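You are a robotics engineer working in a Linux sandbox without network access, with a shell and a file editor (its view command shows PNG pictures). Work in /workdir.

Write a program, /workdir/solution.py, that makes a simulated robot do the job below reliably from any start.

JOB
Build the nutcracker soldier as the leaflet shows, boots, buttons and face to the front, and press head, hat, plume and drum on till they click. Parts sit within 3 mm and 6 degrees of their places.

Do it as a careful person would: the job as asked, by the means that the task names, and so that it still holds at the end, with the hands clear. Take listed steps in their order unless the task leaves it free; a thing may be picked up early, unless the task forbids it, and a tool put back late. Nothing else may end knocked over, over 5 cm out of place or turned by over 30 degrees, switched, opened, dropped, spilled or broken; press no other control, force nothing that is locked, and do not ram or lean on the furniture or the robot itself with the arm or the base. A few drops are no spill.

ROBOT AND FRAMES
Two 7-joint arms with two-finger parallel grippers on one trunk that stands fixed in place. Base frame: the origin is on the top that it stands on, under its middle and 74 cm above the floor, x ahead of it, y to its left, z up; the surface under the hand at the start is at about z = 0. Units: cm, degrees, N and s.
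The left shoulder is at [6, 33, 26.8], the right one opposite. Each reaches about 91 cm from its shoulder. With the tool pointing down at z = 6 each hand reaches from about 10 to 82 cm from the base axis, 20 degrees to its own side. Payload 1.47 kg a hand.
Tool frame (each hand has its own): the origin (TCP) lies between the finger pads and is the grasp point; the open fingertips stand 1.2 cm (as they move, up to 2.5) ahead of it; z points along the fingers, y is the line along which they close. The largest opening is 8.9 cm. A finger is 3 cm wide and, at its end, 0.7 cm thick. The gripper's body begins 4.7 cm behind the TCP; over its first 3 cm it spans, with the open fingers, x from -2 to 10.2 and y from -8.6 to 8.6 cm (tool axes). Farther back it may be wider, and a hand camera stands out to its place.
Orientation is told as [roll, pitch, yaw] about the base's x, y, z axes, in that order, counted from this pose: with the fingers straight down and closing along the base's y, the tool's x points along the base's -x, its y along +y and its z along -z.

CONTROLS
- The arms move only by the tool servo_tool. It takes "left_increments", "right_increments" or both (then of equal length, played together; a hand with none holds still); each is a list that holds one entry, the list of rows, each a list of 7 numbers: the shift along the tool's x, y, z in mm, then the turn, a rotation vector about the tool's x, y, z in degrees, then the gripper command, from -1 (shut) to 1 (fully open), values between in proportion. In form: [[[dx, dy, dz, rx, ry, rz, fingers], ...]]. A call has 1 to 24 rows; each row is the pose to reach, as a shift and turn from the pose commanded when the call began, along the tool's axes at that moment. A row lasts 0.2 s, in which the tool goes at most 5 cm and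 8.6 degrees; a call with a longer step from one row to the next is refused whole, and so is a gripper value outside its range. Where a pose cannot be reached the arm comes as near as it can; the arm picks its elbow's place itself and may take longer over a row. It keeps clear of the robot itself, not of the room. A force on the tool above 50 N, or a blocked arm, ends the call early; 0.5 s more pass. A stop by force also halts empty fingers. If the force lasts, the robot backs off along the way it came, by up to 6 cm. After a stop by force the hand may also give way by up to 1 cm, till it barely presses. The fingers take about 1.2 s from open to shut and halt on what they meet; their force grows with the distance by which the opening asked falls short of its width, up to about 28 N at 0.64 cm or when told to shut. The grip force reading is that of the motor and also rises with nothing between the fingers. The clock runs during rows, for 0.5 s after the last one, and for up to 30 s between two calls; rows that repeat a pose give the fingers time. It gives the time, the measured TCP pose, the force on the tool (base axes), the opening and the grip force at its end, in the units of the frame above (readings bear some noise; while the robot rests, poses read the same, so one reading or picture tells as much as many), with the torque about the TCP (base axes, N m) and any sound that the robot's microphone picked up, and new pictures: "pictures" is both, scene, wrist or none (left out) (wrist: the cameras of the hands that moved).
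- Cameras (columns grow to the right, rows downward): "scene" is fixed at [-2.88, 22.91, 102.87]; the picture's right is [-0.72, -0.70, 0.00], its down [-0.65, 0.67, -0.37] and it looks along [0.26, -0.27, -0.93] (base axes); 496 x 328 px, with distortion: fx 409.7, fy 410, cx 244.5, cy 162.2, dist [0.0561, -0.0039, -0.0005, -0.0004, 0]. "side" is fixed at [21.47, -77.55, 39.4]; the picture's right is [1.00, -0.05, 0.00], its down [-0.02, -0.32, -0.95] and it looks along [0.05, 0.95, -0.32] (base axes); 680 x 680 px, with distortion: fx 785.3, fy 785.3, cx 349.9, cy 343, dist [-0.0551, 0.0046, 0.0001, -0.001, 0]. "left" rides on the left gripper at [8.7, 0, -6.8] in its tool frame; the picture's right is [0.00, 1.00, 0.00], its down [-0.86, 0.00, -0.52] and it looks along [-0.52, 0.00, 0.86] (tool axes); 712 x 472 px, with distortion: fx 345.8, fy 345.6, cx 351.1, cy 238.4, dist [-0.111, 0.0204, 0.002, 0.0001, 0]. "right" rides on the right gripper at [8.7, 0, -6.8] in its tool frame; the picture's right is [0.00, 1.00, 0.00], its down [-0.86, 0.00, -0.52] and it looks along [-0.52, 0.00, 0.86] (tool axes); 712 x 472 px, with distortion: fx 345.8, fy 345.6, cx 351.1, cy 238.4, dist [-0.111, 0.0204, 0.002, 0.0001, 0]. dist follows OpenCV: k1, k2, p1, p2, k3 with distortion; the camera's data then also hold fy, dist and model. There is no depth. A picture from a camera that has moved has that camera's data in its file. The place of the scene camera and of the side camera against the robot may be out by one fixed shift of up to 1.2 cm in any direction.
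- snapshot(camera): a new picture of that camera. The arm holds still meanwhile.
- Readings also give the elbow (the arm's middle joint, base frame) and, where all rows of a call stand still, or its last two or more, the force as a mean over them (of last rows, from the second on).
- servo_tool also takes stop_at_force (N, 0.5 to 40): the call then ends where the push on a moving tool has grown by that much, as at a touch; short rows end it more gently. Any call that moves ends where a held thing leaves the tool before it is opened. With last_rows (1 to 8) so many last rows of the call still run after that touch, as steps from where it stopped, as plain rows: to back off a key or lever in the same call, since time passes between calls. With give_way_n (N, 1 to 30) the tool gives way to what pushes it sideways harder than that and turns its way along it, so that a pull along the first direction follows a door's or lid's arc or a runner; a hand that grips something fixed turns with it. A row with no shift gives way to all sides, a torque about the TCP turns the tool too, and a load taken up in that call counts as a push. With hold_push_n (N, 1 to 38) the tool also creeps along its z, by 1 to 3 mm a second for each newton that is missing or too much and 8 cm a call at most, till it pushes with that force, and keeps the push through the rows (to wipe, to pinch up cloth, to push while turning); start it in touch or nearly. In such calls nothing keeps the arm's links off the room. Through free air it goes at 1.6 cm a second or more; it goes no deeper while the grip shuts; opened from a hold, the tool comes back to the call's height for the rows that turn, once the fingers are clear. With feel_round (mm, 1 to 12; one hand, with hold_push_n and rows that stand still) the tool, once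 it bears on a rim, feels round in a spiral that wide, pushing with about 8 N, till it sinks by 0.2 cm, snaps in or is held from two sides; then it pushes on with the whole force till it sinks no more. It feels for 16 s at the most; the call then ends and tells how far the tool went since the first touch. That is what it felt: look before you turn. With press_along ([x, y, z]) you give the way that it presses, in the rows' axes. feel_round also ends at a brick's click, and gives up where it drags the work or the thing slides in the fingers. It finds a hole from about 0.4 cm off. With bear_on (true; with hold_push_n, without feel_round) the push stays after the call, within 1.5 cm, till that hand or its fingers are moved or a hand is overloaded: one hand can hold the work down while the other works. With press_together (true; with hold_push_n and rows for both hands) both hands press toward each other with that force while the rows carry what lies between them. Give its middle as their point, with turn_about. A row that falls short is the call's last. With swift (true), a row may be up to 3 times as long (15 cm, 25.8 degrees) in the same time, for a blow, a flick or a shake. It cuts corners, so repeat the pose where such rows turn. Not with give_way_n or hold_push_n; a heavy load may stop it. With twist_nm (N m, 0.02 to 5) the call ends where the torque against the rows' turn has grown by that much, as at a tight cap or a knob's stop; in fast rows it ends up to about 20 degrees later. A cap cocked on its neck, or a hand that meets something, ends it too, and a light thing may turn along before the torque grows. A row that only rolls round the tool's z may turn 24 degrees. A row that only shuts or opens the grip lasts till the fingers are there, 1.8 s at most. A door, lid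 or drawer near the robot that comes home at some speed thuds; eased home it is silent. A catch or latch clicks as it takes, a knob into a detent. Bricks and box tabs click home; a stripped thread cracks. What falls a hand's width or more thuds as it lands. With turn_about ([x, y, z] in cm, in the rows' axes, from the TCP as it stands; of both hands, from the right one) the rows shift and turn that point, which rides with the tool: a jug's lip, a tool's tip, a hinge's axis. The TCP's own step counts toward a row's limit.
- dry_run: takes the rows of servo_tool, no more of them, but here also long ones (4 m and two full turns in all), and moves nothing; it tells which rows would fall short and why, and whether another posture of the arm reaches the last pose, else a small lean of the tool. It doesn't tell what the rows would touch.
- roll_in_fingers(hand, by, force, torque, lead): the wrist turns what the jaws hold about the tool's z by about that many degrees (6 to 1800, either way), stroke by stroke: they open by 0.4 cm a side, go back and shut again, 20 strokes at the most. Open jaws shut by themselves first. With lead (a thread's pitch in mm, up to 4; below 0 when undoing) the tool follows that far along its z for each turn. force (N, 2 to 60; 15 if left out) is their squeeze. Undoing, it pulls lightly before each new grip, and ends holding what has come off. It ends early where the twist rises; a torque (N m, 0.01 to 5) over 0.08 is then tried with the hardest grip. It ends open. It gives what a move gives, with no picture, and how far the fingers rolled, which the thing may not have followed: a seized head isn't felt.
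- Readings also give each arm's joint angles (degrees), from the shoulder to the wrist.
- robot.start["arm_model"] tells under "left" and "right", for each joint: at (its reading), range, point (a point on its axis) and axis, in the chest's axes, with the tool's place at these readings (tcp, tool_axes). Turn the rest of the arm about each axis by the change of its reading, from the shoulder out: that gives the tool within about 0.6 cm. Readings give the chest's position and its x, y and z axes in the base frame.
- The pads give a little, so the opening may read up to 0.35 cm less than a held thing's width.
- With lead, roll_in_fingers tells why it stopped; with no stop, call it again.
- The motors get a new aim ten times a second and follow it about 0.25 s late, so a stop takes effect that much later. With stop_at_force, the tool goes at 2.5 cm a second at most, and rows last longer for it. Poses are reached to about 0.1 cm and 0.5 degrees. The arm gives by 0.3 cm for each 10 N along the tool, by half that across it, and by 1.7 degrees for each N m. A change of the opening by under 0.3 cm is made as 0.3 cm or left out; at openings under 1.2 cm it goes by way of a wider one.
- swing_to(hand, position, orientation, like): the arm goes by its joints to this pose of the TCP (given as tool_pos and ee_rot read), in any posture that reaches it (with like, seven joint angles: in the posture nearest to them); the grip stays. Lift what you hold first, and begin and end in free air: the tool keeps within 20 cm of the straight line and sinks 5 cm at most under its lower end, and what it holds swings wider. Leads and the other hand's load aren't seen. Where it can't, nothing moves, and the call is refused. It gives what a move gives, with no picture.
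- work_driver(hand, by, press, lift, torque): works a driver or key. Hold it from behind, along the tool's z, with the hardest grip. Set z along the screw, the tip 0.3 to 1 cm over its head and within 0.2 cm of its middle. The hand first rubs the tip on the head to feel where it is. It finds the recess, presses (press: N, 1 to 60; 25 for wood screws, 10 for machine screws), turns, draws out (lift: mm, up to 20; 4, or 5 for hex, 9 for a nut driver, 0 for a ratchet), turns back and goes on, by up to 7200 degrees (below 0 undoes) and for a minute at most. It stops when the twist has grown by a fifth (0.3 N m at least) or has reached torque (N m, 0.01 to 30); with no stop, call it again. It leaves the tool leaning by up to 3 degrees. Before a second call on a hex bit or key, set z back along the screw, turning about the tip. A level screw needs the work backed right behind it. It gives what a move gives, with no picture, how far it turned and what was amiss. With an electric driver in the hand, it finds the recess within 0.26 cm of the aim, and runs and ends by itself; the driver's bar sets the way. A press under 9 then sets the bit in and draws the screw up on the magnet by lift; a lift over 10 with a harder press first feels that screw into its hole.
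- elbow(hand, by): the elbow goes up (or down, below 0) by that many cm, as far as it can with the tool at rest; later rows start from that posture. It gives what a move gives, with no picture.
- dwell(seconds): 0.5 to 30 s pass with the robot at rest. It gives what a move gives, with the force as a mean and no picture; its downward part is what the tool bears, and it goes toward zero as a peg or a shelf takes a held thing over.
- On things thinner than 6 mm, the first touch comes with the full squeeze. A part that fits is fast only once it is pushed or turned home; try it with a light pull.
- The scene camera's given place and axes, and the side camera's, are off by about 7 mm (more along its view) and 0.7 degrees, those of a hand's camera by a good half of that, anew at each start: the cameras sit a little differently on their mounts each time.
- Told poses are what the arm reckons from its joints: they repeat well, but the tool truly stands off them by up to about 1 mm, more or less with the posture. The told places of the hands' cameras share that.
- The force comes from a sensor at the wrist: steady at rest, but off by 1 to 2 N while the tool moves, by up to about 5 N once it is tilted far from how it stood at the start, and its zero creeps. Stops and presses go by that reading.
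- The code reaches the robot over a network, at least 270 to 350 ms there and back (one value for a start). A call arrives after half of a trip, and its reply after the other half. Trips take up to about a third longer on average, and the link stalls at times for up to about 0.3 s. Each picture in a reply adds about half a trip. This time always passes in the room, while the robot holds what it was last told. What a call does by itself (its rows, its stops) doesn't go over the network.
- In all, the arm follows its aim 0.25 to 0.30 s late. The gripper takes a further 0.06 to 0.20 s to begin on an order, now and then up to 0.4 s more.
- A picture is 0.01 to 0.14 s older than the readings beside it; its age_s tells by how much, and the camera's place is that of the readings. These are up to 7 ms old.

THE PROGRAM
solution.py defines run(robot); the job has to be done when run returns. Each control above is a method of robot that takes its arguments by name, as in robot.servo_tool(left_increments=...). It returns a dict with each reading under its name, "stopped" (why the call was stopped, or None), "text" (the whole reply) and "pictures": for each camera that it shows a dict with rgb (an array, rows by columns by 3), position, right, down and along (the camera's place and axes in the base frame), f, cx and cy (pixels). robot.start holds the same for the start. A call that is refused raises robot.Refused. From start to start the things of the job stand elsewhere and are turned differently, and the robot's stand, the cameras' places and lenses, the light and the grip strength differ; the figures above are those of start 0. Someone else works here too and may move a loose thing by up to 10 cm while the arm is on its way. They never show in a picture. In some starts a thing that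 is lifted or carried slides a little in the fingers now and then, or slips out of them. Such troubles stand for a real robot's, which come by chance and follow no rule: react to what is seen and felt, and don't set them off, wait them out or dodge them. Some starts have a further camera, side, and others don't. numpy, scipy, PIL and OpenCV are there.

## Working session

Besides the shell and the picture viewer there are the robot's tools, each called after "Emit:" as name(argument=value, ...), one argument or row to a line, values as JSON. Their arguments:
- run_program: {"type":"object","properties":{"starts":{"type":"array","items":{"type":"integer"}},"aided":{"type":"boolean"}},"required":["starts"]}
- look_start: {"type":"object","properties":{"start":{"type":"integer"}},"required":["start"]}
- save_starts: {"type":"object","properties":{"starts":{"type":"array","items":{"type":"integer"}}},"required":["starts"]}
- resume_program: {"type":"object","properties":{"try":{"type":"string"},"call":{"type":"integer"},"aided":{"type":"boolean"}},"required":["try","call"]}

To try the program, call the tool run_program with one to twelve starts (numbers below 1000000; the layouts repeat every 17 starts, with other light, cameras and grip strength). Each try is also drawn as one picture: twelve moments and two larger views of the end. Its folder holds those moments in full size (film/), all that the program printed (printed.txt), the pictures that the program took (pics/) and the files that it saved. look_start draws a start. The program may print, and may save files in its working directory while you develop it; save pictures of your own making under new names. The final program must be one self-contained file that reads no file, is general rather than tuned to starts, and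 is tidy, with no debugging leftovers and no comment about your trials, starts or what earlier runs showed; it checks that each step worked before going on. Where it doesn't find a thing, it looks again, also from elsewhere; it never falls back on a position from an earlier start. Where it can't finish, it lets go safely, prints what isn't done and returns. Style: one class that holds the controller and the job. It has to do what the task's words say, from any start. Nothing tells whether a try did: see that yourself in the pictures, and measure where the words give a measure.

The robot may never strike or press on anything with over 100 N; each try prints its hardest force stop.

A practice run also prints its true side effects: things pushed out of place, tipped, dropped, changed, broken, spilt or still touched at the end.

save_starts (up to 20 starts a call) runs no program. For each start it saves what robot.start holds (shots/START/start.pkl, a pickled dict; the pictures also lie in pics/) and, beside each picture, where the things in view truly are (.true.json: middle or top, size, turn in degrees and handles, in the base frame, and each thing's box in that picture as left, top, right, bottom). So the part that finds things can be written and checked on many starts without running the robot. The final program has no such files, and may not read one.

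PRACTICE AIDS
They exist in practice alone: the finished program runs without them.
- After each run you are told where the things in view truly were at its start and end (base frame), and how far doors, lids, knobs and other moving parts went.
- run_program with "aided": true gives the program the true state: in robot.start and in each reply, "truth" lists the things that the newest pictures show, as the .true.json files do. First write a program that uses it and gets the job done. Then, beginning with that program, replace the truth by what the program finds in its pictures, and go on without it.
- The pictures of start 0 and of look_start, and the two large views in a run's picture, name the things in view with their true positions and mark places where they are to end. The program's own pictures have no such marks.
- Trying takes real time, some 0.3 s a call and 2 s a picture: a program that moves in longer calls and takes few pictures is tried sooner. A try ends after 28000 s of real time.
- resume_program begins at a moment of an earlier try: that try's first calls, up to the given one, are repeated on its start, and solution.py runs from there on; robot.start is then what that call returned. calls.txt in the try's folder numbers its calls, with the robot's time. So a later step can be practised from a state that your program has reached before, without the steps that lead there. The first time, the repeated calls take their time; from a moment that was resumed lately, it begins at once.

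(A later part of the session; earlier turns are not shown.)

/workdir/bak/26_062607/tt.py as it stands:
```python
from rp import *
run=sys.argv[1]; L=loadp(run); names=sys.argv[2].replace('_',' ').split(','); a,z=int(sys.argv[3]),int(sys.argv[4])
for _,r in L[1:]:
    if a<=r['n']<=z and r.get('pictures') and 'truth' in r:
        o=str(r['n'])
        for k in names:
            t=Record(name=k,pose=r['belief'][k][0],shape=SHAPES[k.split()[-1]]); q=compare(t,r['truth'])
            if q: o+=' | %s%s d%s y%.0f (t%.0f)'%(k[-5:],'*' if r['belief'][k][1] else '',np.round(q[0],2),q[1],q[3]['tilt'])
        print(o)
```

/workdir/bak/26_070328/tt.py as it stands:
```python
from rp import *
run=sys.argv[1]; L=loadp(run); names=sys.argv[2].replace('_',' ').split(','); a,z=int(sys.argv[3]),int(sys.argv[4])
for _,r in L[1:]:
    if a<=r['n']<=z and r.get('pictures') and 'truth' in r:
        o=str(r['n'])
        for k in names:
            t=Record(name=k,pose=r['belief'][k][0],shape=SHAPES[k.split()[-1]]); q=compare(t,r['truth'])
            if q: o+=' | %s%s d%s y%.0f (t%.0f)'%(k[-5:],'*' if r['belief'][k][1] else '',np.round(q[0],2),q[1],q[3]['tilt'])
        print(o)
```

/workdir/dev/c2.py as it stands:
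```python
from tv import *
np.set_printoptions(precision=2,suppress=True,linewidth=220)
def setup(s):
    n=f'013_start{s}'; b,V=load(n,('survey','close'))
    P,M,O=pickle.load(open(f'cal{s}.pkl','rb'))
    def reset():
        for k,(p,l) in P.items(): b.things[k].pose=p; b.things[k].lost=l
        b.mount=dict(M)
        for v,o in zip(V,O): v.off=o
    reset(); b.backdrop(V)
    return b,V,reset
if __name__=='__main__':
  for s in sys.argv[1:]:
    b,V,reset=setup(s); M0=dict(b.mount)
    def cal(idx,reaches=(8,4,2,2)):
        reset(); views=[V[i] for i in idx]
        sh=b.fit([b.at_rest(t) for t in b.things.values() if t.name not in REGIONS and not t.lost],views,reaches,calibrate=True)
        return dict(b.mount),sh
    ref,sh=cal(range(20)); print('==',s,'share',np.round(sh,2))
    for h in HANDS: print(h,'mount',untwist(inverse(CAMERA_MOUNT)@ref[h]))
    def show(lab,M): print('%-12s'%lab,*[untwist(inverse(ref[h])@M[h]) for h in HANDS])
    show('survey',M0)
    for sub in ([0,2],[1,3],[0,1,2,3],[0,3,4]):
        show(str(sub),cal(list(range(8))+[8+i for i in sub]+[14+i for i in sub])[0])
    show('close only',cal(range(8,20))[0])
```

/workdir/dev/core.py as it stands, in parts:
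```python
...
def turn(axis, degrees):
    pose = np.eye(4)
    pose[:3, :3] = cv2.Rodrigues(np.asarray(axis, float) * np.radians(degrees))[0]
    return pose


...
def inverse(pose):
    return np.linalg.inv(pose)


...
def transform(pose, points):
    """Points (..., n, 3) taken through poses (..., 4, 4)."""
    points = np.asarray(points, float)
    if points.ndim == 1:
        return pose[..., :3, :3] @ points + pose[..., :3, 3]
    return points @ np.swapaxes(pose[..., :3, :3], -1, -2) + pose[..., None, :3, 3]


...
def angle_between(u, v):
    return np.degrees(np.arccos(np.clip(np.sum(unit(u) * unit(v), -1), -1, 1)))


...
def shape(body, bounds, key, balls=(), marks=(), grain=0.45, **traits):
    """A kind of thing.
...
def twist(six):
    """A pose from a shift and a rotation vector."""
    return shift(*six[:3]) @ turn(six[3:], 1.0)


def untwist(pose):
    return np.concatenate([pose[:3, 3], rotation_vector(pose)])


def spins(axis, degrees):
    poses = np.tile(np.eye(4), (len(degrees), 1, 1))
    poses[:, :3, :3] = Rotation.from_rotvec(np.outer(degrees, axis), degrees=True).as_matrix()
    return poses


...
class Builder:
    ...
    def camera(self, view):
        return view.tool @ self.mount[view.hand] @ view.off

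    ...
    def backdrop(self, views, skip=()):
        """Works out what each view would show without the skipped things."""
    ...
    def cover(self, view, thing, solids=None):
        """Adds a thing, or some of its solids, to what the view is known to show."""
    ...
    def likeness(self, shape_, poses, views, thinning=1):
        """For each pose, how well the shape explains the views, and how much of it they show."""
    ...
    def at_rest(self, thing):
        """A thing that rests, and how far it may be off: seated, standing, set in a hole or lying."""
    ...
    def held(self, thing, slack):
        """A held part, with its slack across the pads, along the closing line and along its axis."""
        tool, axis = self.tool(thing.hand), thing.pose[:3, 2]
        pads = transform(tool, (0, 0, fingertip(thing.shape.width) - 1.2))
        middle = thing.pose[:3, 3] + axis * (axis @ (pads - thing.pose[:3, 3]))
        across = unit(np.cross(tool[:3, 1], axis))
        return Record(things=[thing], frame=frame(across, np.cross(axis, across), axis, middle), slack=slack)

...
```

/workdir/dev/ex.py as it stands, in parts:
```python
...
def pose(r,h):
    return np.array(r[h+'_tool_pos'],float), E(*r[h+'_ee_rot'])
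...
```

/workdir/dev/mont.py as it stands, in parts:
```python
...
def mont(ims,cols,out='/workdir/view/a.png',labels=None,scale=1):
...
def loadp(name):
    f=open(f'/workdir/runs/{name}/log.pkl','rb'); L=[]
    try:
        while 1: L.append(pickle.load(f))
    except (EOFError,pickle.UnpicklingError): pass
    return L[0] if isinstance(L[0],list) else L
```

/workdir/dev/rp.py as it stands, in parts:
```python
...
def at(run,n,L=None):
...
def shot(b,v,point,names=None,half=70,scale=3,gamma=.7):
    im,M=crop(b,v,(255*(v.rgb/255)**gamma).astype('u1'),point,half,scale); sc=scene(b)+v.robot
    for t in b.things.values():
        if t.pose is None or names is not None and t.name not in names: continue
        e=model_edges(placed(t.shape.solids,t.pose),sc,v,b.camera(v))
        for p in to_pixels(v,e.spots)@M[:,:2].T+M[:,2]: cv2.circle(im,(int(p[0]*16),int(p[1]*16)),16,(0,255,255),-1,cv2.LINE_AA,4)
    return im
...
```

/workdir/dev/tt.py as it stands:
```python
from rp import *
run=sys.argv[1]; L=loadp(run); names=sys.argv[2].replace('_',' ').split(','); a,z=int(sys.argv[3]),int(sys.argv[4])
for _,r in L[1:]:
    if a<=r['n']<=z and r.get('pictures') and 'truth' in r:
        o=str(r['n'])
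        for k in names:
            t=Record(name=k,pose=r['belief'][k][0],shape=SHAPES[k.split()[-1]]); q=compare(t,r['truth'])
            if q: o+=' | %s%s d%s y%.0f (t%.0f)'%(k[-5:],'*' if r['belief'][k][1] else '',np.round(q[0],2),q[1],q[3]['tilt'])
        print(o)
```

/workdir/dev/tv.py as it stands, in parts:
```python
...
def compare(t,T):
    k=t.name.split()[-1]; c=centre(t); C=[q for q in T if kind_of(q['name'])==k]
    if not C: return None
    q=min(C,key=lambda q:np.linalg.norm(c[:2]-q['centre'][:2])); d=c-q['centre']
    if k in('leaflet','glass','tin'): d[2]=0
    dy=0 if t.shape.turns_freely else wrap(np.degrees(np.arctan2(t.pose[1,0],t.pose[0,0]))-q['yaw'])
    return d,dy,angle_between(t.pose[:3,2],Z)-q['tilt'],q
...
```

```bash
cd /workdir/dev; cat > c4.py <<'EOF'
from c2 import *
for s in sys.argv[1:]:
    b,V,reset=setup(s); M0=dict(b.mount)
    def cal(idx,reaches=(8,4,2,2),noise=False):
        reset(); views=[V[i] for i in idx]
        if noise:
            for h in HANDS: b.mount[h]=b.mount[h]@twist(np.array([.17,.06,-.26,0,-.2,0]))
        sh=b.fit([b.at_rest(t) for t in b.things.values() if t.name not in REGIONS and not t.lost],views,reaches,calibrate=True)
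        return dict(b.mount),sh
    ref,sh=cal(range(20)); print('==',s)
    def show(lab,M): print('%-12s'%lab,*[untwist(inverse(ref[h])@M[h]) for h in HANDS])
    for sub in ([0,2,4],[0,1,2,3],[0,2,4,5]):
        show(str(sub),cal([8+i for i in sub]+[14+i for i in sub],(10,6,3,2),True)[0])
    sub=[0,2,4]; show('+survey',cal(list(range(8))+[8+i for i in sub]+[14+i for i in sub],(10,6,3,2),True)[0])
EOF
export OMP_NUM_THREADS=1 OPENBLAS_NUM_THREADS=1; python c4.py 0 2 3 > o1 & python c4.py 4 14 15 > o2; wait; cat o1 o2
```

```text
== 0
[0, 2, 4]    [-0.01 -0.01  0.02 -0.07  0.01 -0.02] [-0.02 -0.01  0.01 -0.01 -0.   -0.02]
[0, 1, 2, 3] [-0.    0.    0.01  0.   -0.04  0.  ] [ 0.    0.    0.    0.   -0.    0.02]
[0, 2, 4, 5] [-0.01 -0.01  0.01 -0.04  0.01 -0.  ] [-0.01 -0.01  0.    0.   -0.01  0.  ]
+survey      [ 0.   -0.    0.01 -0.02  0.01 -0.  ] [-0.   -0.    0.01 -0.01 -0.01  0.01]
== 2
[0, 2, 4]    [ 0.02 -0.    0.01  0.03 -0.03  0.06] [ 0.01 -0.    0.    0.02 -0.1   0.08]
[0, 1, 2, 3] [ 0.02 -0.    0.01 -0.02 -0.1   0.19] [ 0.02 -0.01  0.    0.01 -0.12  0.2 ]
[0, 2, 4, 5] [ 0.02 -0.    0.01  0.02 -0.03  0.04] [ 0.    0.    0.    0.01 -0.06  0.07]
+survey      [ 0.01  0.    0.    0.   -0.02 -0.02] [ 0.    0.    0.   -0.01 -0.02 -0.02]
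== 3
[0, 2, 4]    [-0.   -0.01  0.01  0.02 -0.   -0.03] [-0.02 -0.01  0.02 -0.02  0.01 -0.03]
[0, 1, 2, 3] [ 0.   -0.    0.    0.04 -0.05  0.09] [ 0.    0.   -0.    0.03 -0.02  0.1 ]
[0, 2, 4, 5] [-0.   -0.01  0.01 -0.01  0.02 -0.06] [-0.02 -0.01  0.01 -0.03  0.01 -0.05]
+survey      [ 0.01 -0.    0.   -0.01 -0.01 -0.01] [ 0.   -0.    0.02 -0.02 -0.01 -0.  ]
== 4
[0, 2, 4]    [ 0.03 -0.03  0.01 -0.08 -0.1   0.08] [ 0.01 -0.01 -0.   -0.03 -0.12  0.09]
[0, 1, 2, 3] [ 0.01  0.01  0.01  0.02 -0.1   0.14] [ 0.01 -0.    0.    0.01 -0.11  0.16]
[0, 2, 4, 5] [ 0.03 -0.02  0.01 -0.06 -0.08  0.06] [ 0.01 -0.02  0.   -0.04 -0.09  0.06]
+survey      [ 0.02 -0.02  0.   -0.04 -0.02  0.  ] [ 0.02  0.   -0.   -0.01 -0.03  0.01]
== 14
[0, 2, 4]    [ 0.01  0.01 -0.    0.04 -0.12  0.06] [ 0.02  0.01  0.01 -0.   -0.08  0.01]
[0, 1, 2, 3] [ 0.02  0.01  0.    0.03 -0.12  0.1 ] [ 0.01 -0.    0.   -0.   -0.06  0.12]
[0, 2, 4, 5] [ 0.01 -0.   -0.   -0.   -0.06  0.04] [ 0.01  0.01  0.    0.02 -0.06 -0.01]
+survey      [ 0.    0.    0.01 -0.01 -0.01  0.01] [ 0.01  0.01  0.    0.   -0.04  0.01]
== 15
[0, 2, 4]    [ 0.01  0.01  0.01  0.04 -0.06 -0.  ] [ 0.01  0.01  0.    0.02 -0.03  0.01]
[0, 1, 2, 3] [-0.   -0.01  0.02 -0.01 -0.   -0.11] [-0.   -0.    0.   -0.   -0.02 -0.08]
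[0, 2, 4, 5] [ 0.01  0.01 -0.01  0.05 -0.05  0.01] [ 0.01  0.01 -0.    0.03 -0.03  0.01]
+survey      [ 0.01  0.01  0.    0.01 -0.01  0.03] [ 0.    0.01 -0.   -0.   -0.01  0.04]
```

```bash
cd /workdir/runs; grep -h REFUSED 01[23]*/notes.txt | cut -c1-330 | sed 's/array//g' | awk '{k=$5$6$7$8$9$10$11$12$13$14$15; if (c[k]++<3) print}'; grep -c REFUSED 01[23]*/notes.txt
```

```text
48 189 other leg REFUSED swing_to it found no way there; nothing moved {'position': ([15.3, 18.1, 34.2]), 'orientation': ([-15.8, -19.8,  52.9]), 'like': ([  86.9,    1.6,    3.2,  100.9,  -25.7,   73.2, -133.4])}
214 662 other arm REFUSED swing_to it found no way there; nothing moved {'position': ([ 23. , -62. ,  61.8]), 'orientation': ([ -3.7,   3.4, 134.2]), 'like': ([  80. ,   -6. , -135. ,   38. ,    0. ,  135. ,   -9.6])}
216 665 other arm REFUSED swing_to it found no way there; nothing moved {'position': ([ 23. , -62. ,  61.8]), 'orientation': ([ -3.7,   3.4, 134.2]), 'like': ([  80. ,   -6. , -135. ,   38. ,    0. ,  135. ,   -9.6])}
225 690 other arm REFUSED swing_to it found no way there; nothing moved {'position': ([ 24., -14.,  36.]), 'orientation': ([-0.,  0., -0.]), 'like': ([  46.6,  -41.5,    0. ,  130.4,    0. ,   91.2, -133.4])}
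422 1291 other arm REFUSED swing_to it found no way there; nothing moved {'position': ([32.1,  9.8, 36.4]), 'orientation': ([  0. , -15. , -57.8]), 'like': ([ 66.3,  12.2,  -1.5,  79.3, -12.4,  96.5, -57.9])}
423 1291 other arm REFUSED swing_to it found no way there; nothing moved {'position': ([33.6, 22. , 36.8]), 'orientation': ([   0.1,    4.4, -162.8]), 'like': ([64.3, 30.9,  0.8, 52.3, -3.7, 93.9, 47.4])}
424 1291 other arm REFUSED swing_to it found no way there; nothing moved {'position': ([34.2, 26.9, 36.6]), 'orientation': ([ -7.9,  -3.3, 144.9]), 'like': ([ 63.3,  40.2,   1.9,  38.8,   0.7,  92.6, 100. ])}
426 1293 other arm REFUSED swing_to it found no way there; nothing moved {'position': ([28.2,  0. , 36.2]), 'orientation': ([  0.2, -31.5, -19.2]), 'like': ([ 67.5, -18.3,   5.7, 118.6, -30.1,  81.9, -83. ])}
427 1293 other arm REFUSED swing_to it found no way there; nothing moved {'position': ([31.5, 18.2, 39.5]), 'orientation': ([   6.1,   11.3, -145.1]), 'like': ([ 64.9,  15.7,   4.3,  71.9, -12.5,  86.5,  34.8])}
428 1293 other arm REFUSED swing_to it found no way there; nothing moved {'position': ([33.4, 25.5, 38.6]), 'orientation': ([-10. ,   1.1, 152.4]), 'like': ([63.6, 32.6,  3.7, 48.6, -3.8, 88.9, 93.8])}
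429 1293 other arm REFUSED swing_to it found no way there; nothing moved {'position': ([28. , -7.1, 36.2]), 'orientation': ([  0.2, -31.5,  15.8]), 'like': ([  56.9,  -47. ,    4.2,  143. ,  -20.9,   62.1, -129.2])}
430 1293 other arm REFUSED swing_to it found no way there; nothing moved {'position': ([33.2, 14. , 45.5]), 'orientation': ([   4.3,   19.1, -127.2]), 'like': ([59.6,  1.3,  3.6, 84.1, -7.9, 76.6, 11.8])}
431 1293 other arm REFUSED swing_to it found no way there; nothing moved {'position': ([35. , 23.9, 42.9]), 'orientation': ([-15.8,   2.2, 161.1]), 'like': ([60.9, 25.5,  3.3, 54.7, -1.5, 83.9, 82.2])}
432 1293 other arm REFUSED swing_to it found no way there; nothing moved {'position': ([32.1,  9.8, 36.4]), 'orientation': ([  0. , -15. , -57.8]), 'like': ([ 66.3,  12.2,  -1.5,  79.3, -12.4,  96.5, -57.9])}
433 1293 other arm REFUSED swing_to it found no way there; nothing moved {'position': ([33.6, 22. , 36.8]), 'orientation': ([   0.1,    4.4, -162.8]), 'like': ([64.3, 30.9,  0.8, 52.3, -3.7, 93.9, 47.4])}
434 1293 other arm REFUSED swing_to it found no way there; nothing moved {'position': ([34.2, 26.9, 36.6]), 'orientation': ([ -8. ,  -3.3, 144.9]), 'like': ([ 63.3,  40.2,   1.9,  38.8,   0.7,  92.5, 100. ])}
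436 1297 other arm REFUSED swing_to it found no way there; nothing moved {'position': ([28.2,  0. , 36.2]), 'orientation': ([  0.2, -31.5, -19.2]), 'like': ([ 67.5, -18.3,   5.7, 118.6, -30.1,  81.9, -83. ])}
437 1297 other arm REFUSED swing_to it found no way there; nothing moved {'position': ([31.5, 18.1, 39.6]), 'orientation': ([   6.1,   11.2, -145.2]), 'like': ([ 64.9,  15.7,   4.3,  71.7, -12.5,  86.8,  34.9])}
438 1297 other arm REFUSED swing_to it found no way there; nothing moved {'position': ([33.4, 25.4, 38.7]), 'orientation': ([ -9.9,   1.1, 152.3]), 'like': ([63.6, 32.7,  3.7, 48.2, -3.8, 89.2, 93.8])}
439 1297 other arm REFUSED swing_to it found no way there; nothing moved {'position': ([28. , -7.1, 36.2]), 'orientation': ([  0.2, -31.5,  15.8]), 'like': ([  56.9,  -47. ,    4.2,  143. ,  -20.9,   62.1, -129.2])}
440 1297 other arm REFUSED swing_to it found no way there; nothing moved {'position': ([33.2, 14. , 45.6]), 'orientation': ([   4.3,   19. , -127.3]), 'like': ([59.6,  1.4,  3.6, 83.9, -7.9, 76.9, 11.8])}
441 1297 other arm REFUSED swing_to it found no way there; nothing moved {'position': ([34.9, 23.8, 43. ]), 'orientation': ([-15.7,   2.1, 161.1]), 'like': ([60.9, 25.5,  3.3, 54.3, -1.5, 84.3, 82.3])}
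442 1297 other arm REFUSED swing_to it found no way there; nothing moved {'position': ([32.7, 16.1, 36.4]), 'orientation': ([  0.1, -15.1,  32.2]), 'like': ([  65.6,    5.3,   -1. ,   92.5,   -8.4,   69.5, -145.5])}
443 1297 other arm REFUSED swing_to it found no way there; nothing moved {'position': ([34.3, 25.4, 38.1]), 'orientation': ([   0.4,   13.3, -118.7]), 'like': ([63.9, 27.5,  1. , 58.6, -1.7, 80.6,  3.6])}
444 1297 other arm REFUSED swing_to it found no way there; nothing moved {'position': ([34.7, 28.7, 37.7]), 'orientation': ([-13.8,  -0.1, 166.4]), 'like': ([63.1, 38.6,  2. , 41.7,  1.7, 86.1, 78.2])}
444 1392 one arm REFUSED swing_to it found no way there; nothing moved {'position': ([30.1,  4.8, 37.1]), 'orientation': ([   0.2,  -29.9, -155.7]), 'like': ([ 49.7,  20. ,  -0.1,  67.4,  14. , 119.4,  29.3])}
455 1422 one arm REFUSED swing_to it found no way there; nothing moved {'position': ([29.1, 35.2, 37.2]), 'orientation': ([ -0.4, -38.6,  49.8]), 'like': ([  73.5,   23.9,    2. ,   76.9,  -23.5,   46. , -143.1])}
457 1426 one arm REFUSED swing_to it found no way there; nothing moved {'position': ([29.1, 35.2, 37.2]), 'orientation': ([ -0.4, -38.6,  49.8]), 'like': ([  73.5,   23.9,    2. ,   76.9,  -23.5,   46. , -143.1])}
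012_start1/notes.txt:37
012_start11/notes.txt:0
012_start13/notes.txt:0
012_start7/notes.txt:0
012_start9/notes.txt:5
013_start0/notes.txt:0
013_start14/notes.txt:0
013_start15/notes.txt:0
013_start16/notes.txt:0
013_start2/notes.txt:0
013_start3/notes.txt:0
013_start4/notes.txt:0
013_start9/notes.txt:0
```

```bash
cd /workdir/dev; cat > q1.py <<'EOF'
from rp import *
for run,ns in (('012_start1',(420,421,425,435)),('012_start1',(47,49,213,215,217,224,226)),('012_start9',(443,445,454,456))):
    L=loadp(run)
    for t,r in L[1:]:
        if r['n'] in ns and 'left_tool_pos' in r:
            print(run,r['n'],r['args'][0],r['args'][1].get('hand',''),*[(np.array(r[h+'_tool_pos']).round(0),np.array(r[h+'_joint angles']).round(0)) for h in HANDS])
print(L[0][1]['arm_model']['left']['range'])
EOF
python q1.py | sed 's/array//g'
```

```text
012_start1 420 servo_tool  (([23., 62., 62.]), ([  73.,   -7., -125.,   38.,   -2.,  135.,   89.])) (([35., 31., 11.]), ([ 68.,  43.,  -6.,  79.,  16.,  45., 142.]))
012_start1 421 servo_tool  (([23., 62., 62.]), ([  73.,   -7., -125.,   38.,   -2.,  135.,   89.])) (([35., 31., 36.]), ([ 62.,  50.,   3.,  25.,   5.,  91., 153.]))
012_start1 425 servo_tool  (([23., 62., 62.]), ([  73.,   -7., -125.,   38.,   -2.,  135.,   89.])) (([35., 31., 36.]), ([ 62.,  50.,   3.,  25.,   5.,  91., 153.]))
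012_start1 435 servo_tool  (([23., 62., 62.]), ([  73.,   -7., -125.,   38.,   -2.,  135.,   89.])) (([35., 31., 36.]), ([ 62.,  50.,   3.,  25.,   5.,  92., 153.]))
012_start1 47 servo_tool  (([23., 62., 62.]), ([  75.,   -6., -128.,   38.,   -1.,  135.,   64.])) (([45., 19., 34.]), ([ 70.,  17., -19.,  87.,   4.,  53., 146.]))
012_start1 49 swing_to right (([23., 62., 62.]), ([  75.,   -6., -128.,   38.,   -1.,  135.,   64.])) (([29., 21., 33.]), ([ 74.,   9.,  -3.,  94., -12.,  64.,   7.]))
012_start1 213 servo_tool  (([23., 62., 62.]), ([  70.,   -7., -120.,   38.,   -3.,  135.,  -69.])) (([43.,  5., 36.]), ([ 38.,  26.,  14.,  59.,  -8., 107., -10.]))
012_start1 215 swing_to right (([23., 62., 62.]), ([  70.,   -7., -120.,   38.,   -3.,  135.,  -69.])) (([ 47., -31.,  58.]), ([ 56.,  10., -56.,  48.,  -5., 121.,  -9.]))
012_start1 217 swing_to right (([23., 62., 62.]), ([  70.,   -7., -120.,   38.,   -3.,  135.,  -69.])) (([ 36., -49.,  63.]), ([ 57.,   1., -83.,  43.,  -4., 128.,  -9.]))
012_start1 224 swing_to left (([23., 62., 62.]), ([  78.,   -6., -132.,   38.,   -0.,  135.,   66.])) (([ 23., -62.,  62.]), ([  78.,   -8., -129.,   37.,   -2.,  136.,   -8.]))
012_start9 443 servo_tool  (([23., 62., 62.]), ([  80.,   -6., -135.,   38.,   -0.,  135.,   70.])) (([29., 35., 37.]), ([  58.,   30.,   24.,   66.,  -25.,   59., -154.]))
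012_start9 445 swing_to right (([23., 62., 62.]), ([  80.,   -6., -135.,   38.,   -0.,  135.,   70.])) (([34., 19., 33.]), ([ 55.,  25.,  10.,  66.,  -4.,  89., -63.]))
012_start9 454 servo_tool  (([23., 62., 62.]), ([  80.,   -6., -134.,   38.,   -0.,  135.,   70.])) (([45., -0., 37.]), ([ 34.,  14., -10.,  79.,  32.,  99.,  68.]))
012_start9 456 swing_to right (([23., 62., 62.]), ([  80.,   -6., -134.,   38.,   -0.,  135.,   70.])) (([44., 15., 33.]), ([ 50.,  19.,   0.,  78.,   2.,  73., -37.]))
[[-175.0, 175.0], [-116.0, 118.0], [-175.0, 175.0], [-3.0, 181.0], [-175.0, 175.0], [-95.0, 178.0], [-175.0, 175.0]]
```

```bash
cd /workdir/dev; grep -n "line" ../runs/012_start9/notes.txt | head -30 | cut -c1-170; sed -n 1,30p lg.py
```

```text
3:33 133 one leg line True True [ 1.27 -0.07  4.17 -0.22  0.14  0.41] [ 0.03  0.05  0.07 -0.15  0.27  0.3 ]
4:34 136 one leg line True True [-0.06  0.02  1.7  -0.07  0.19  0.27] [ 0.02  0.05  0.07 -0.1   0.3   0.71]
7:36 140 one leg line True True [-0.03 -0.04  1.73 -0.46  0.25  0.25] [ 0.01  0.03  0.08 -0.39  0.38  0.59]
8:37 141 one leg line True True [0.13 0.09 1.7  0.19 0.03 0.01] [ 0.02  0.05  0.07 -0.2   0.35  0.84]
11:39 146 one leg line True True [ 0.07  0.12  1.63  0.44 -0.49 -0.37] [0.04 0.06 0.05 0.15 0.26 0.63]
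12:40 147 one leg line True True [-0.01  0.09  1.71 -0.11 -0.24 -0.21] [0.02 0.04 0.06 0.05 0.31 0.23]
15:42 151 one leg line True True [-0.07 -0.04  1.73 -0.15 -0.21 -0.22] [0.03 0.06 0.05 0.01 0.34 0.3 ]
16:43 153 one leg line True True [ 0.02 -0.11  1.69 -0.24  0.2  -0.08] [ 0.01  0.04  0.07 -0.19  0.41  0.28]
19:45 157 one leg line True True [ 0.01 -0.04  1.69  0.36 -0.04 -0.16] [ 0.02  0.06  0.07 -0.05  0.36  0.16]
20:46 159 one leg line True True [ 0.02  0.05  1.74 -0.34  0.14  0.32] [ 0.01  0.03  0.07 -0.28  0.35  0.12]
29:77 254 other leg line True True [ 0.02 -0.12  4.09 -0.28 -0.37  0.24] [ 0.08 -0.06  0.02 -0.28 -0.2   0.12]
30:78 257 other leg line True True [-0.03 -0.    1.69  0.12  0.07 -0.17] [ 0.08 -0.06  0.02 -0.33 -0.15  0.12]
33:80 261 other leg line True True [-0.03 -0.06  1.72 -0.43  0.14  0.45] [ 0.08 -0.06  0.02 -0.39 -0.09  0.28]
34:81 262 other leg line True True [-0.03 -0.03  1.7   0.24  0.03 -0.28] [ 0.08 -0.06  0.02 -0.26 -0.18  0.03]
42:106 341 other leg line True True [-1.24  0.01  4.15 -0.14 -0.07  0.31] [-0.    0.05  0.04  0.03 -0.09  0.27]
43:107 344 other leg line True True [ 0.02 -0.06  1.74 -0.23 -0.03  1.34] [ 0.01  0.05  0.04 -0.06 -0.16  1.63]
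46:109 348 other leg line True True [ 0.   -0.01  1.63 -0.16 -0.01 -1.09] [ 0.01  0.04  0.04 -0.07 -0.16  0.41]
47:110 350 other leg line True True [ 0.11  0.07  1.76 -0.1   0.34 -2.52] [-0.01  0.04  0.04 -0.11 -0.02 -1.73]
48:111 351 other leg line True True [ 0.09  0.01  1.72  0.15  0.37 -1.4 ] [-0.02  0.04  0.04 -0.11  0.   -3.21]
49:112 353 other leg line True True [0.13 0.04 1.7  0.   0.09 0.97] [-0.01  0.04  0.03 -0.09  0.01 -2.24]
52:114 357 other leg line True True [ 0.06  0.07  1.69 -0.    0.13 -0.08] [-0.02  0.05  0.04 -0.1   0.04 -2.32]
53:115 359 other leg line True True [-0.12  0.02  1.67  0.51 -0.2   1.74] [ 0.03  0.02  0.03  0.4  -0.31 -0.47]
54:116 361 other leg line True True [-0.1   0.07  1.73 -0.05 -0.03  1.2 ] [ 0.03  0.02  0.04  0.28 -0.34  1.07]
63:143 438 coat line True True [ 0.01 -0.01  4.16 -0.03 -0.34  0.22] [-0.04 -0.    0.07  0.03 -0.28  0.36]
64:144 441 coat line True True [-0.    0.05  1.66 -0.01 -0.38  0.2 ] [-0.03  0.    0.06  0.05 -0.33  0.36]
71:163 503 one arm line True True [ 3.09 -0.07  1.59  0.01  0.04 -1.04] [-0.1   0.1   0.38 -0.13  0.03 -0.14]
72:164 506 one arm line True False [ 2.22  0.08 -0.05 -0.26 -0.91  0.56] [ 0.1   0.05  0.3  -0.41 -0.83 -0.78]
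77:168 521 one arm line True True [3.04 0.17 1.25 0.09 0.68 1.73] [-0.11  0.09  0.37 -0.19  0.06 -0.22]
78:169 524 one arm line True False [2.05 0.08 0.01 0.36 0.12 0.42] [ 0.02  0.12  0.28  0.17 -0.01 -0.68]
83:174 544 one arm line True True [-0.09  0.02  4.69  0.04  1.07 -0.84] [-0.06  0.11  0.27  0.27  0.96 -1.22]
import pickle,sys,numpy as np
from types import SimpleNamespace
np.set_printoptions(precision=2,suppress=True,linewidth=220)
from mont import loadp
L=loadp(sys.argv[1]); a,b=int(sys.argv[2]),int(sys.argv[3])
for t,r in L[1:]:
    if a<=r['n']<=b:
        c,A=r['args']; h=A.get('hand') or A.get('camera') or ('left' if 'left_increments' in A else 'right')
        if 'clock' not in r or c=='snapshot': print(r['n'],c); continue
        print(r['n'],'%.0f'%r['clock'],c[:5],h[0],len(A[h+'_increments'][0]) if c=='servo_tool' else '',r[h+'_tool_pos'],r[h+'_ee_rot'],'F',r[h+'_wrist_force'],'o',r[h+'_opening'],r[h+'_gripper_force'],'P' if r.get('pictures') else '',r['stopped'] or '',np.round(r[h+'_joint angles']).astype(int) if 'j' in sys.argv else '')
        if 't' in sys.argv: print('    ',r['text'])
```

```bash
cd /workdir/dev; cat > q2.py <<'EOF'
from rp import *
for run in sys.argv[1:]:
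    L=loadp(run); last=None
    for t,r in L[1:]:
        if not r.get('pictures') or 'truth' not in r: continue
        H=[k for k,(p,h) in r['belief'].items() if h]
        if not H: last=None; continue
        if H[0]==last or not SHAPES[H[0].split()[-1]].marks: continue
        last=H[0]
        b,v,_=at(run,r['n'],L); th=b.things[last]
        if v.hand!=th.hand: continue
        b.backdrop([v],skip=[last]); b.fit([b.held(th,np.array([.15,.06,.1,.6,1,.01]))],[v],(6,3))
        q=compare(th,r['truth'])
        if not q or q[3]['tilt']>8: continue
        b.cover(v,th,th.shape.body); A=np.arange(-180,180,3)
        m,sh=b.likeness(th.shape.marks,th.pose@spins(Z,A),[v]); m=ndimage.gaussian_filter1d(m,.7,mode='wrap')
        k=m.argmax(); kt=np.argmin(abs(A+q[1])); loc=np.where(abs(A)<=24,m,-1e9).argmax()
        th.pose=th.pose@turn(Z,A[loc]); b.fit([b.held(th,np.array([.1,.06,.1,.6,.6,5]))],[v],(4,2)); e=compare(th,r['truth'])[1]
        eye=transform(inverse(th.pose),b.camera(v)[:3,3])-[0,0,th.shape.holds[0]]
        print(run[-7:],r['n'],'%-9s err0 %4.0f | glob err %4.0f m %5.0f sh %4.0f | at0 m %5.0f sh %4.0f | true m %5.0f | loc err %4.0f fit %4.0f  view %3.0f'%(last,q[1],q[1]+A[k],m[k],sh[k],m[60],sh[60],m[kt],q[1]+A[loc],e,angle_between(eye,th.shape.front[0])))
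EOF
export OMP_NUM_THREADS=1 OPENBLAS_NUM_THREADS=1; python q2.py 010_start12 010_start5 012_start1 > o1 & python q2.py 012_start13 012_start7 012_start9 > o2; wait; cat o1 o2 | sort -k3,4 -s | cut -c1-150
```

```text
start12 88 coat      err0    1 | glob err    1 m  1163 sh  623 | at0 m  1163 sh  623 | true m  1163 | loc err    1 fit    1  view  44
_start5 67 coat      err0    0 | glob err    0 m   489 sh  325 | at0 m   489 sh  325 | true m   489 | loc err    0 fit    0  view  56
_start1 141 coat      err0    0 | glob err    0 m  1593 sh  760 | at0 m  1593 sh  760 | true m  1593 | loc err    0 fit   -0  view  41
start13 78 coat      err0   -1 | glob err   -1 m  1791 sh  780 | at0 m  1791 sh  780 | true m  1791 | loc err   -1 fit   -1  view  34
_start7 129 coat      err0    0 | glob err    0 m  2435 sh 1067 | at0 m  2435 sh 1067 | true m  2435 | loc err    0 fit   -0  view  32
_start9 143 coat      err0   -0 | glob err   -0 m  1309 sh  562 | at0 m  1309 sh  562 | true m  1309 | loc err   -0 fit   -0  view  40
_start5 145 head      err0   -0 | glob err   -0 m   776 sh  976 | at0 m   776 sh  976 | true m   776 | loc err   -0 fit   -0  view  44
start13 176 head      err0   -1 | glob err -115 m  1672 sh 1349 | at0 m  1583 sh 1361 | true m  1583 | loc err    2 fit    1  view 105
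_start7 197 head      err0   -1 | glob err  -31 m  1361 sh  578 | at0 m  1280 sh  569 | true m  1280 | loc err  -25 fit  -25  view 106
start12 107 one arm   err0   -0 | glob err   -0 m  2175 sh  814 | at0 m  2175 sh  814 | true m  2175 | loc err   -0 fit    0  view  37
_start5 107 one arm   err0    0 | glob err    0 m  1591 sh  621 | at0 m  1591 sh  621 | true m  1591 | loc err    0 fit    0  view  40
_start1 159 one arm   err0   -1 | glob err   -1 m  2036 sh  779 | at0 m  2036 sh  779 | true m  2036 | loc err   -1 fit   -1  view  37
start13 97 one arm   err0    0 | glob err    0 m  1769 sh  677 | at0 m  1769 sh  677 | true m  1769 | loc err    0 fit   -0  view  38
_start7 145 one arm   err0   -0 | glob err   -0 m  1609 sh  660 | at0 m  1609 sh  660 | true m  1609 | loc err   -0 fit    0  view  38
_start9 163 one arm   err0   -0 | glob err   -0 m  1384 sh  502 | at0 m  1384 sh  502 | true m  1384 | loc err   -0 fit   -0  view  43
_start9 217 one arm   err0   -3 | glob err    3 m   336 sh  441 | at0 m   285 sh  437 | true m   335 | loc err    3 fit    3  view  27
_start9 252 one arm   err0    6 | glob err    3 m   647 sh  427 | at0 m   539 sh  423 | true m   639 | loc err    3 fit   -0  view  36
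_start9 289 one arm   err0   14 | glob err -112 m     0 sh   73 | at0 m     0 sh    0 | true m     0 | loc err  -10 fit   -9  view 135
_start9 341 one arm   err0   -2 | glob err -164 m     0 sh    0 | at0 m     0 sh    0 | true m     0 | loc err  -26 fit  -25  view 122
_start9 383 one arm   err0   13 | glob err    1 m   195 sh  117 | at0 m    57 sh   96 | true m   195 | loc err    1 fit    2  view 123
_start9 447 one arm   err0   -0 | glob err   -3 m   859 sh  300 | at0 m   759 sh  300 | true m   759 | loc err   -3 fit   -3  view  17
start12 24 one leg   err0    9 | glob err    0 m    28 sh  568 | at0 m  -120 sh  585 | true m    28 | loc err    0 fit    1  view  15
_start5 26 one leg   err0    1 | glob err  -92 m     0 sh    0 | at0 m     0 sh    0 | true m     0 | loc err  -23 fit  -26  view  93
_start1 29 one leg   err0    0 | glob err    0 m   131 sh  195 | at0 m   131 sh  195 | true m   131 | loc err    0 fit   -0  view  64
start13 55 one leg   err0   -0 | glob err   -6 m   734 sh  311 | at0 m   688 sh  333 | true m   688 | loc err   -6 fit   -4  view  93
_start7 25 one leg   err0    0 | glob err    6 m   204 sh  212 | at0 m   190 sh  222 | true m   190 | loc err    6 fit    3  view  55
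_start9 33 one leg   err0  -40 | glob err    8 m     2 sh    4 | at0 m  -434 sh  236 | true m   -20 | loc err  -16 fit  -17  view  97
start12 131 other arm err0   -1 | glob err   -1 m  2101 sh  811 | at0 m  2101 sh  811 | true m  2101 | loc err   -1 fit   -0  view  37
_start5 86 other arm err0   -1 | glob err   -1 m  1267 sh  507 | at0 m  1267 sh  507 | true m  1267 | loc err   -1 fit   -0  view  27
_start1 187 other arm err0   -0 | glob err   -0 m  1488 sh  626 | at0 m  1488 sh  626 | true m  1488 | loc err   -0 fit   -0  view  24
_start1 297 other arm err0   -0 | glob err   -0 m  1444 sh  615 | at0 m  1444 sh  615 | true m  1444 | loc err   -0 fit   -0  view  24
_start1 369 other arm err0   -1 | glob err   -1 m  1351 sh  549 | at0 m  1351 sh  549 | true m  1351 | loc err   -1 fit   -0  view  24
_start1 396 other arm err0    0 | glob err    0 m  1052 sh  583 | at0 m  1052 sh  583 | true m  1052 | loc err    0 fit    0  view  27
start13 121 other arm err0  -14 | glob err   -2 m  1184 sh  580 | at0 m   173 sh  570 | true m  1121 | loc err   -2 fit   -1  view  38
_start7 166 other arm err0   -0 | glob err   -0 m  1492 sh  577 | at0 m  1492 sh  577 | true m  1492 | loc err   -0 fit   -0  view  41
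start12 59 other leg err0   -0 | glob err   -6 m   694 sh  291 | at0 m   628 sh  327 | true m   628 | loc err   -6 fit   -3  view  91
_start5 43 other leg err0   -1 | glob err   -7 m    31 sh   87 | at0 m    22 sh  114 | true m    22 | loc err   -7 fit   -6  view  83
_start1 78 other leg err0    0 | glob err  -69 m     0 sh    1 | at0 m     0 sh    0 | true m     0 | loc err  -24 fit  -24  view 125
_start1 105 other leg err0    0 | glob err    6 m   576 sh  289 | at0 m   541 sh  293 | true m   541 | loc err    6 fit    2  view  93
start13 27 other leg err0   18 | glob err   -0 m   210 sh  134 | at0 m    35 sh  220 | true m   210 | loc err   -0 fit   -1  view 136
_start7 65 other leg err0  -47 | glob err   -5 m   786 sh  404 | at0 m   207 sh  144 | true m   728 | loc err  -23 fit  -24  view  59
_start7 101 other leg err0    0 | glob err    6 m   537 sh  222 | at0 m   533 sh  257 | true m   533 | loc err    6 fit    2  view  92
_start9 77 other leg err0   -2 | glob err    7 m     0 sh    0 | at0 m    -0 sh    0 | true m    -0 | loc err    7 fit    8  view 165
_start9 106 other leg err0   -0 | glob err    6 m   492 sh  258 | at0 m   469 sh  287 | true m   469 | loc err    6 fit    2  view  92
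```

```bash
cd /workdir/dev; python tt.py 012_start9 one_leg 10 33; python tt.py 012_start7 other_leg 10 66 | awk 'NR%2==1' | tail -14; H=60 Z=2 python rp.py 012_start9 one_leg 19 20 22 23 2>&1 | tail -1; grep -n "other leg" ../runs/012_start7/notes.txt | head -5 | cut -c1-150
```

```text
AttributeError: 'NoneType' object has no attribute 'rgb'
21:54 182 other leg plan left rack 8.0 [   1.93   -1.21    5.53  -29.2  -101.92  -22.41]
22:58 196 other leg inspect 0.04 0.8 []
23:65 215 other leg line True True [-0.09  0.    4.04 -0.    0.07 -1.29] [-0.03  0.01  0.01  0.11  0.18 -1.3 ]
24:66 217 other leg line True True [-0.01  0.03  1.73 -0.05  0.35 -0.38] [-0.06 -0.    0.01  0.04  0.36 -1.28]
25:67 219 other leg line True True [-0.02 -0.02  1.73 -0.06  0.32  0.62] [-0.06 -0.    0.01  0.04  0.34 -0.78]Traceback (most recent call last):
  File "/workdir/dev/tt.py", line 7, in <module>
    t=Record(name=k,pose=r['belief'][k][0],shape=SHAPES[k.split()[-1]]); q=compare(t,r['truth'])
                                                                           ~~~~~~~^^^^^^^^^^^^^^
  File "/workdir/dev/tv.py", line 10, in compare
    k=t.name.split()[-1]; c=centre(t); C=[q for q in T if kind_of(q['name'])==k]
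                            ~~~~~~^^^
  File "/workdir/dev/tv.py", line 8, in centre
    k=t.name.split()[-1]; return transform(t.pose,[*OFF.get(k,(0,0)),t.shape.height/2])
                                 ~~~~~~~~~^^^^^^^^^^^^^^^^^^^^^^^^^^^^^^^^^^^^^^^^^^^^^
  File "/workdir/dev/core.py", line 72, in transform
    return pose[..., :3, :3] @ points + pose[..., :3, 3]
           ~~~~^^^^^^^^^^^^^
TypeError: 'NoneType' object is not subscriptable
Traceback (most recent call last):
  File "/workdir/dev/tt.py", line 7, in <module>
    t=Record(name=k,pose=r['belief'][k][0],shape=SHAPES[k.split()[-1]]); q=compare(t,r['truth'])
                                                                           ~~~~~~~^^^^^^^^^^^^^^
  File "/workdir/dev/tv.py", line 10, in compare
    k=t.name.split()[-1]; c=centre(t); C=[q for q in T if kind_of(q['name'])==k]
                            ~~~~~~^^^
  File "/workdir/dev/tv.py", line 8, in centre
    k=t.name.split()[-1]; return transform(t.pose,[*OFF.get(k,(0,0)),t.shape.height/2])
                                 ~~~~~~~~~^^^^^^^^^^^^^^^^^^^^^^^^^^^^^^^^^^^^^^^^^^^^^
  File "/workdir/dev/core.py", line 72, in transform
    return pose[..., :3, :3] @ points + pose[..., :3, 3]
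           ~~~~^^^^^^^^^^^^^
TypeError: 'NoneType' object is not subscriptable
```

```bash
cd /workdir/dev; sed -i "s/            t=Record(name=k/            if r['belief'][k][0] is None: continue\n            t=Record(name=k/" tt.py; python tt.py 012_start9 one_leg 16 33; python tt.py 012_start7 other_leg 44 66
```

```text
16 | e leg d[0.11 0.02 0.  ] y0 (t0)
19 | e leg d[0.11 0.02 0.  ] y0 (t0)
22 | e leg d[0.24 0.31 0.01] y-31 (t0)
23 | e leg d[0.24 0.31 0.01] y-31 (t0)
26 | e leg d[0.37 0.32 0.01] y-40 (t0)
27 | e leg d[0.37 0.32 0.01] y-41 (t0)
33 | e leg* d[-0.24 -0.19  0.  ] y-40 (t0)
45 | r leg d[-0.07 -0.    0.06] y1 (t90)
48 | r leg d[-0.07 -0.    0.06] y1 (t90)
51 | r leg d[-0.   -0.14 -0.92] y-180 (t90)
54 | r leg d[-0.   -0.14 -0.92] y-180 (t90)
58 | r leg d[-0.02  0.24 -0.26] y0 (t90)
59 | r leg d[-0.01  0.24 -0.28] y0 (t90)
65 | r leg* d[-0.34  0.04  0.03] y-47 (t0)
66 | r leg* d[-0.43  0.01  0.03] y-49 (t0)
```

```bash
cd /workdir/dev; cat > q3.py <<'EOF'
from rp import *
ims=[];lab=[]
for run,name,ns,after in (('012_start9','one leg',(16,19),22),('012_start7','other leg',(45,48),51)):
    L=loadp(run); b2=at(run,after,L)[0]; V=[]
    for n in ns:
        b,v,r=at(run,n,L); t=b.things[name]; V.append(v); c=transform(t.pose,(0,0,2.5))
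        ims.append(shot(b,v,c,[],50,4)); lab.append('%s %d'%(run,n))
        ims.append(shot(b2,v,c,[name],50,4)); lab.append('after')
    b.backdrop(V); b.fit([b.at_rest(t)],V,(6,3)); print('after fit',compare(t,r['truth'])[:3])
    b.backdrop(V,skip=[name])
    for v in V: b.cover(v,t,t.shape.body)
    A=np.arange(-180,180,10); m,sh=b.likeness(t.shape.marks,t.pose@spins(Z,A),V); print(m.round()); print(sh.round())
mont(ims,4,labels=lab)
EOF
python q3.py
```

```text
after fit (array([0.07, 0.09, 0.  ]), np.float64(1.051492965728272), np.float64(0.005226145924559225))
[ -80. -117. -101. -102.  -72.  -64.   38.   86.  276.  423.  630.  752.  887.  937.  934.  967.  966.  909.  807.  477.  234.  -26. -285. -525. -701. -791. -809. -760. -697. -606. -434. -310. -186. -113.  -50.  -18.]
[ 81.  88.  83. 105. 133. 169. 228. 280. 340. 383. 446. 489. 527. 552. 567. 588. 597. 605. 610. 614. 612. 601. 584. 565. 533. 507. 476. 437. 409. 352. 302. 244. 201. 156. 119.  94.]
after fit (array([-0.  , -0.04,  0.02]), np.float64(0.23763888372531028), np.float64(-0.051814874476789896))
[ -65.   26.  117.  187.  222.  197.  184.  174.  220.  168.  143.  157.  174.  193.  214.  145.  111.  121.  121.   22.  -99. -143. -199. -297. -323. -393. -465. -465. -461. -387. -347. -289. -267. -255. -217. -156.]
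[ 55.  54.  56.  84. 128. 176. 220. 253. 290. 329. 362. 388. 405. 413. 411. 407. 411. 427. 437. 437. 430. 414. 394. 373. 348. 329. 306. 279. 250. 219. 186. 151. 120.  95.  81.  63.]
```

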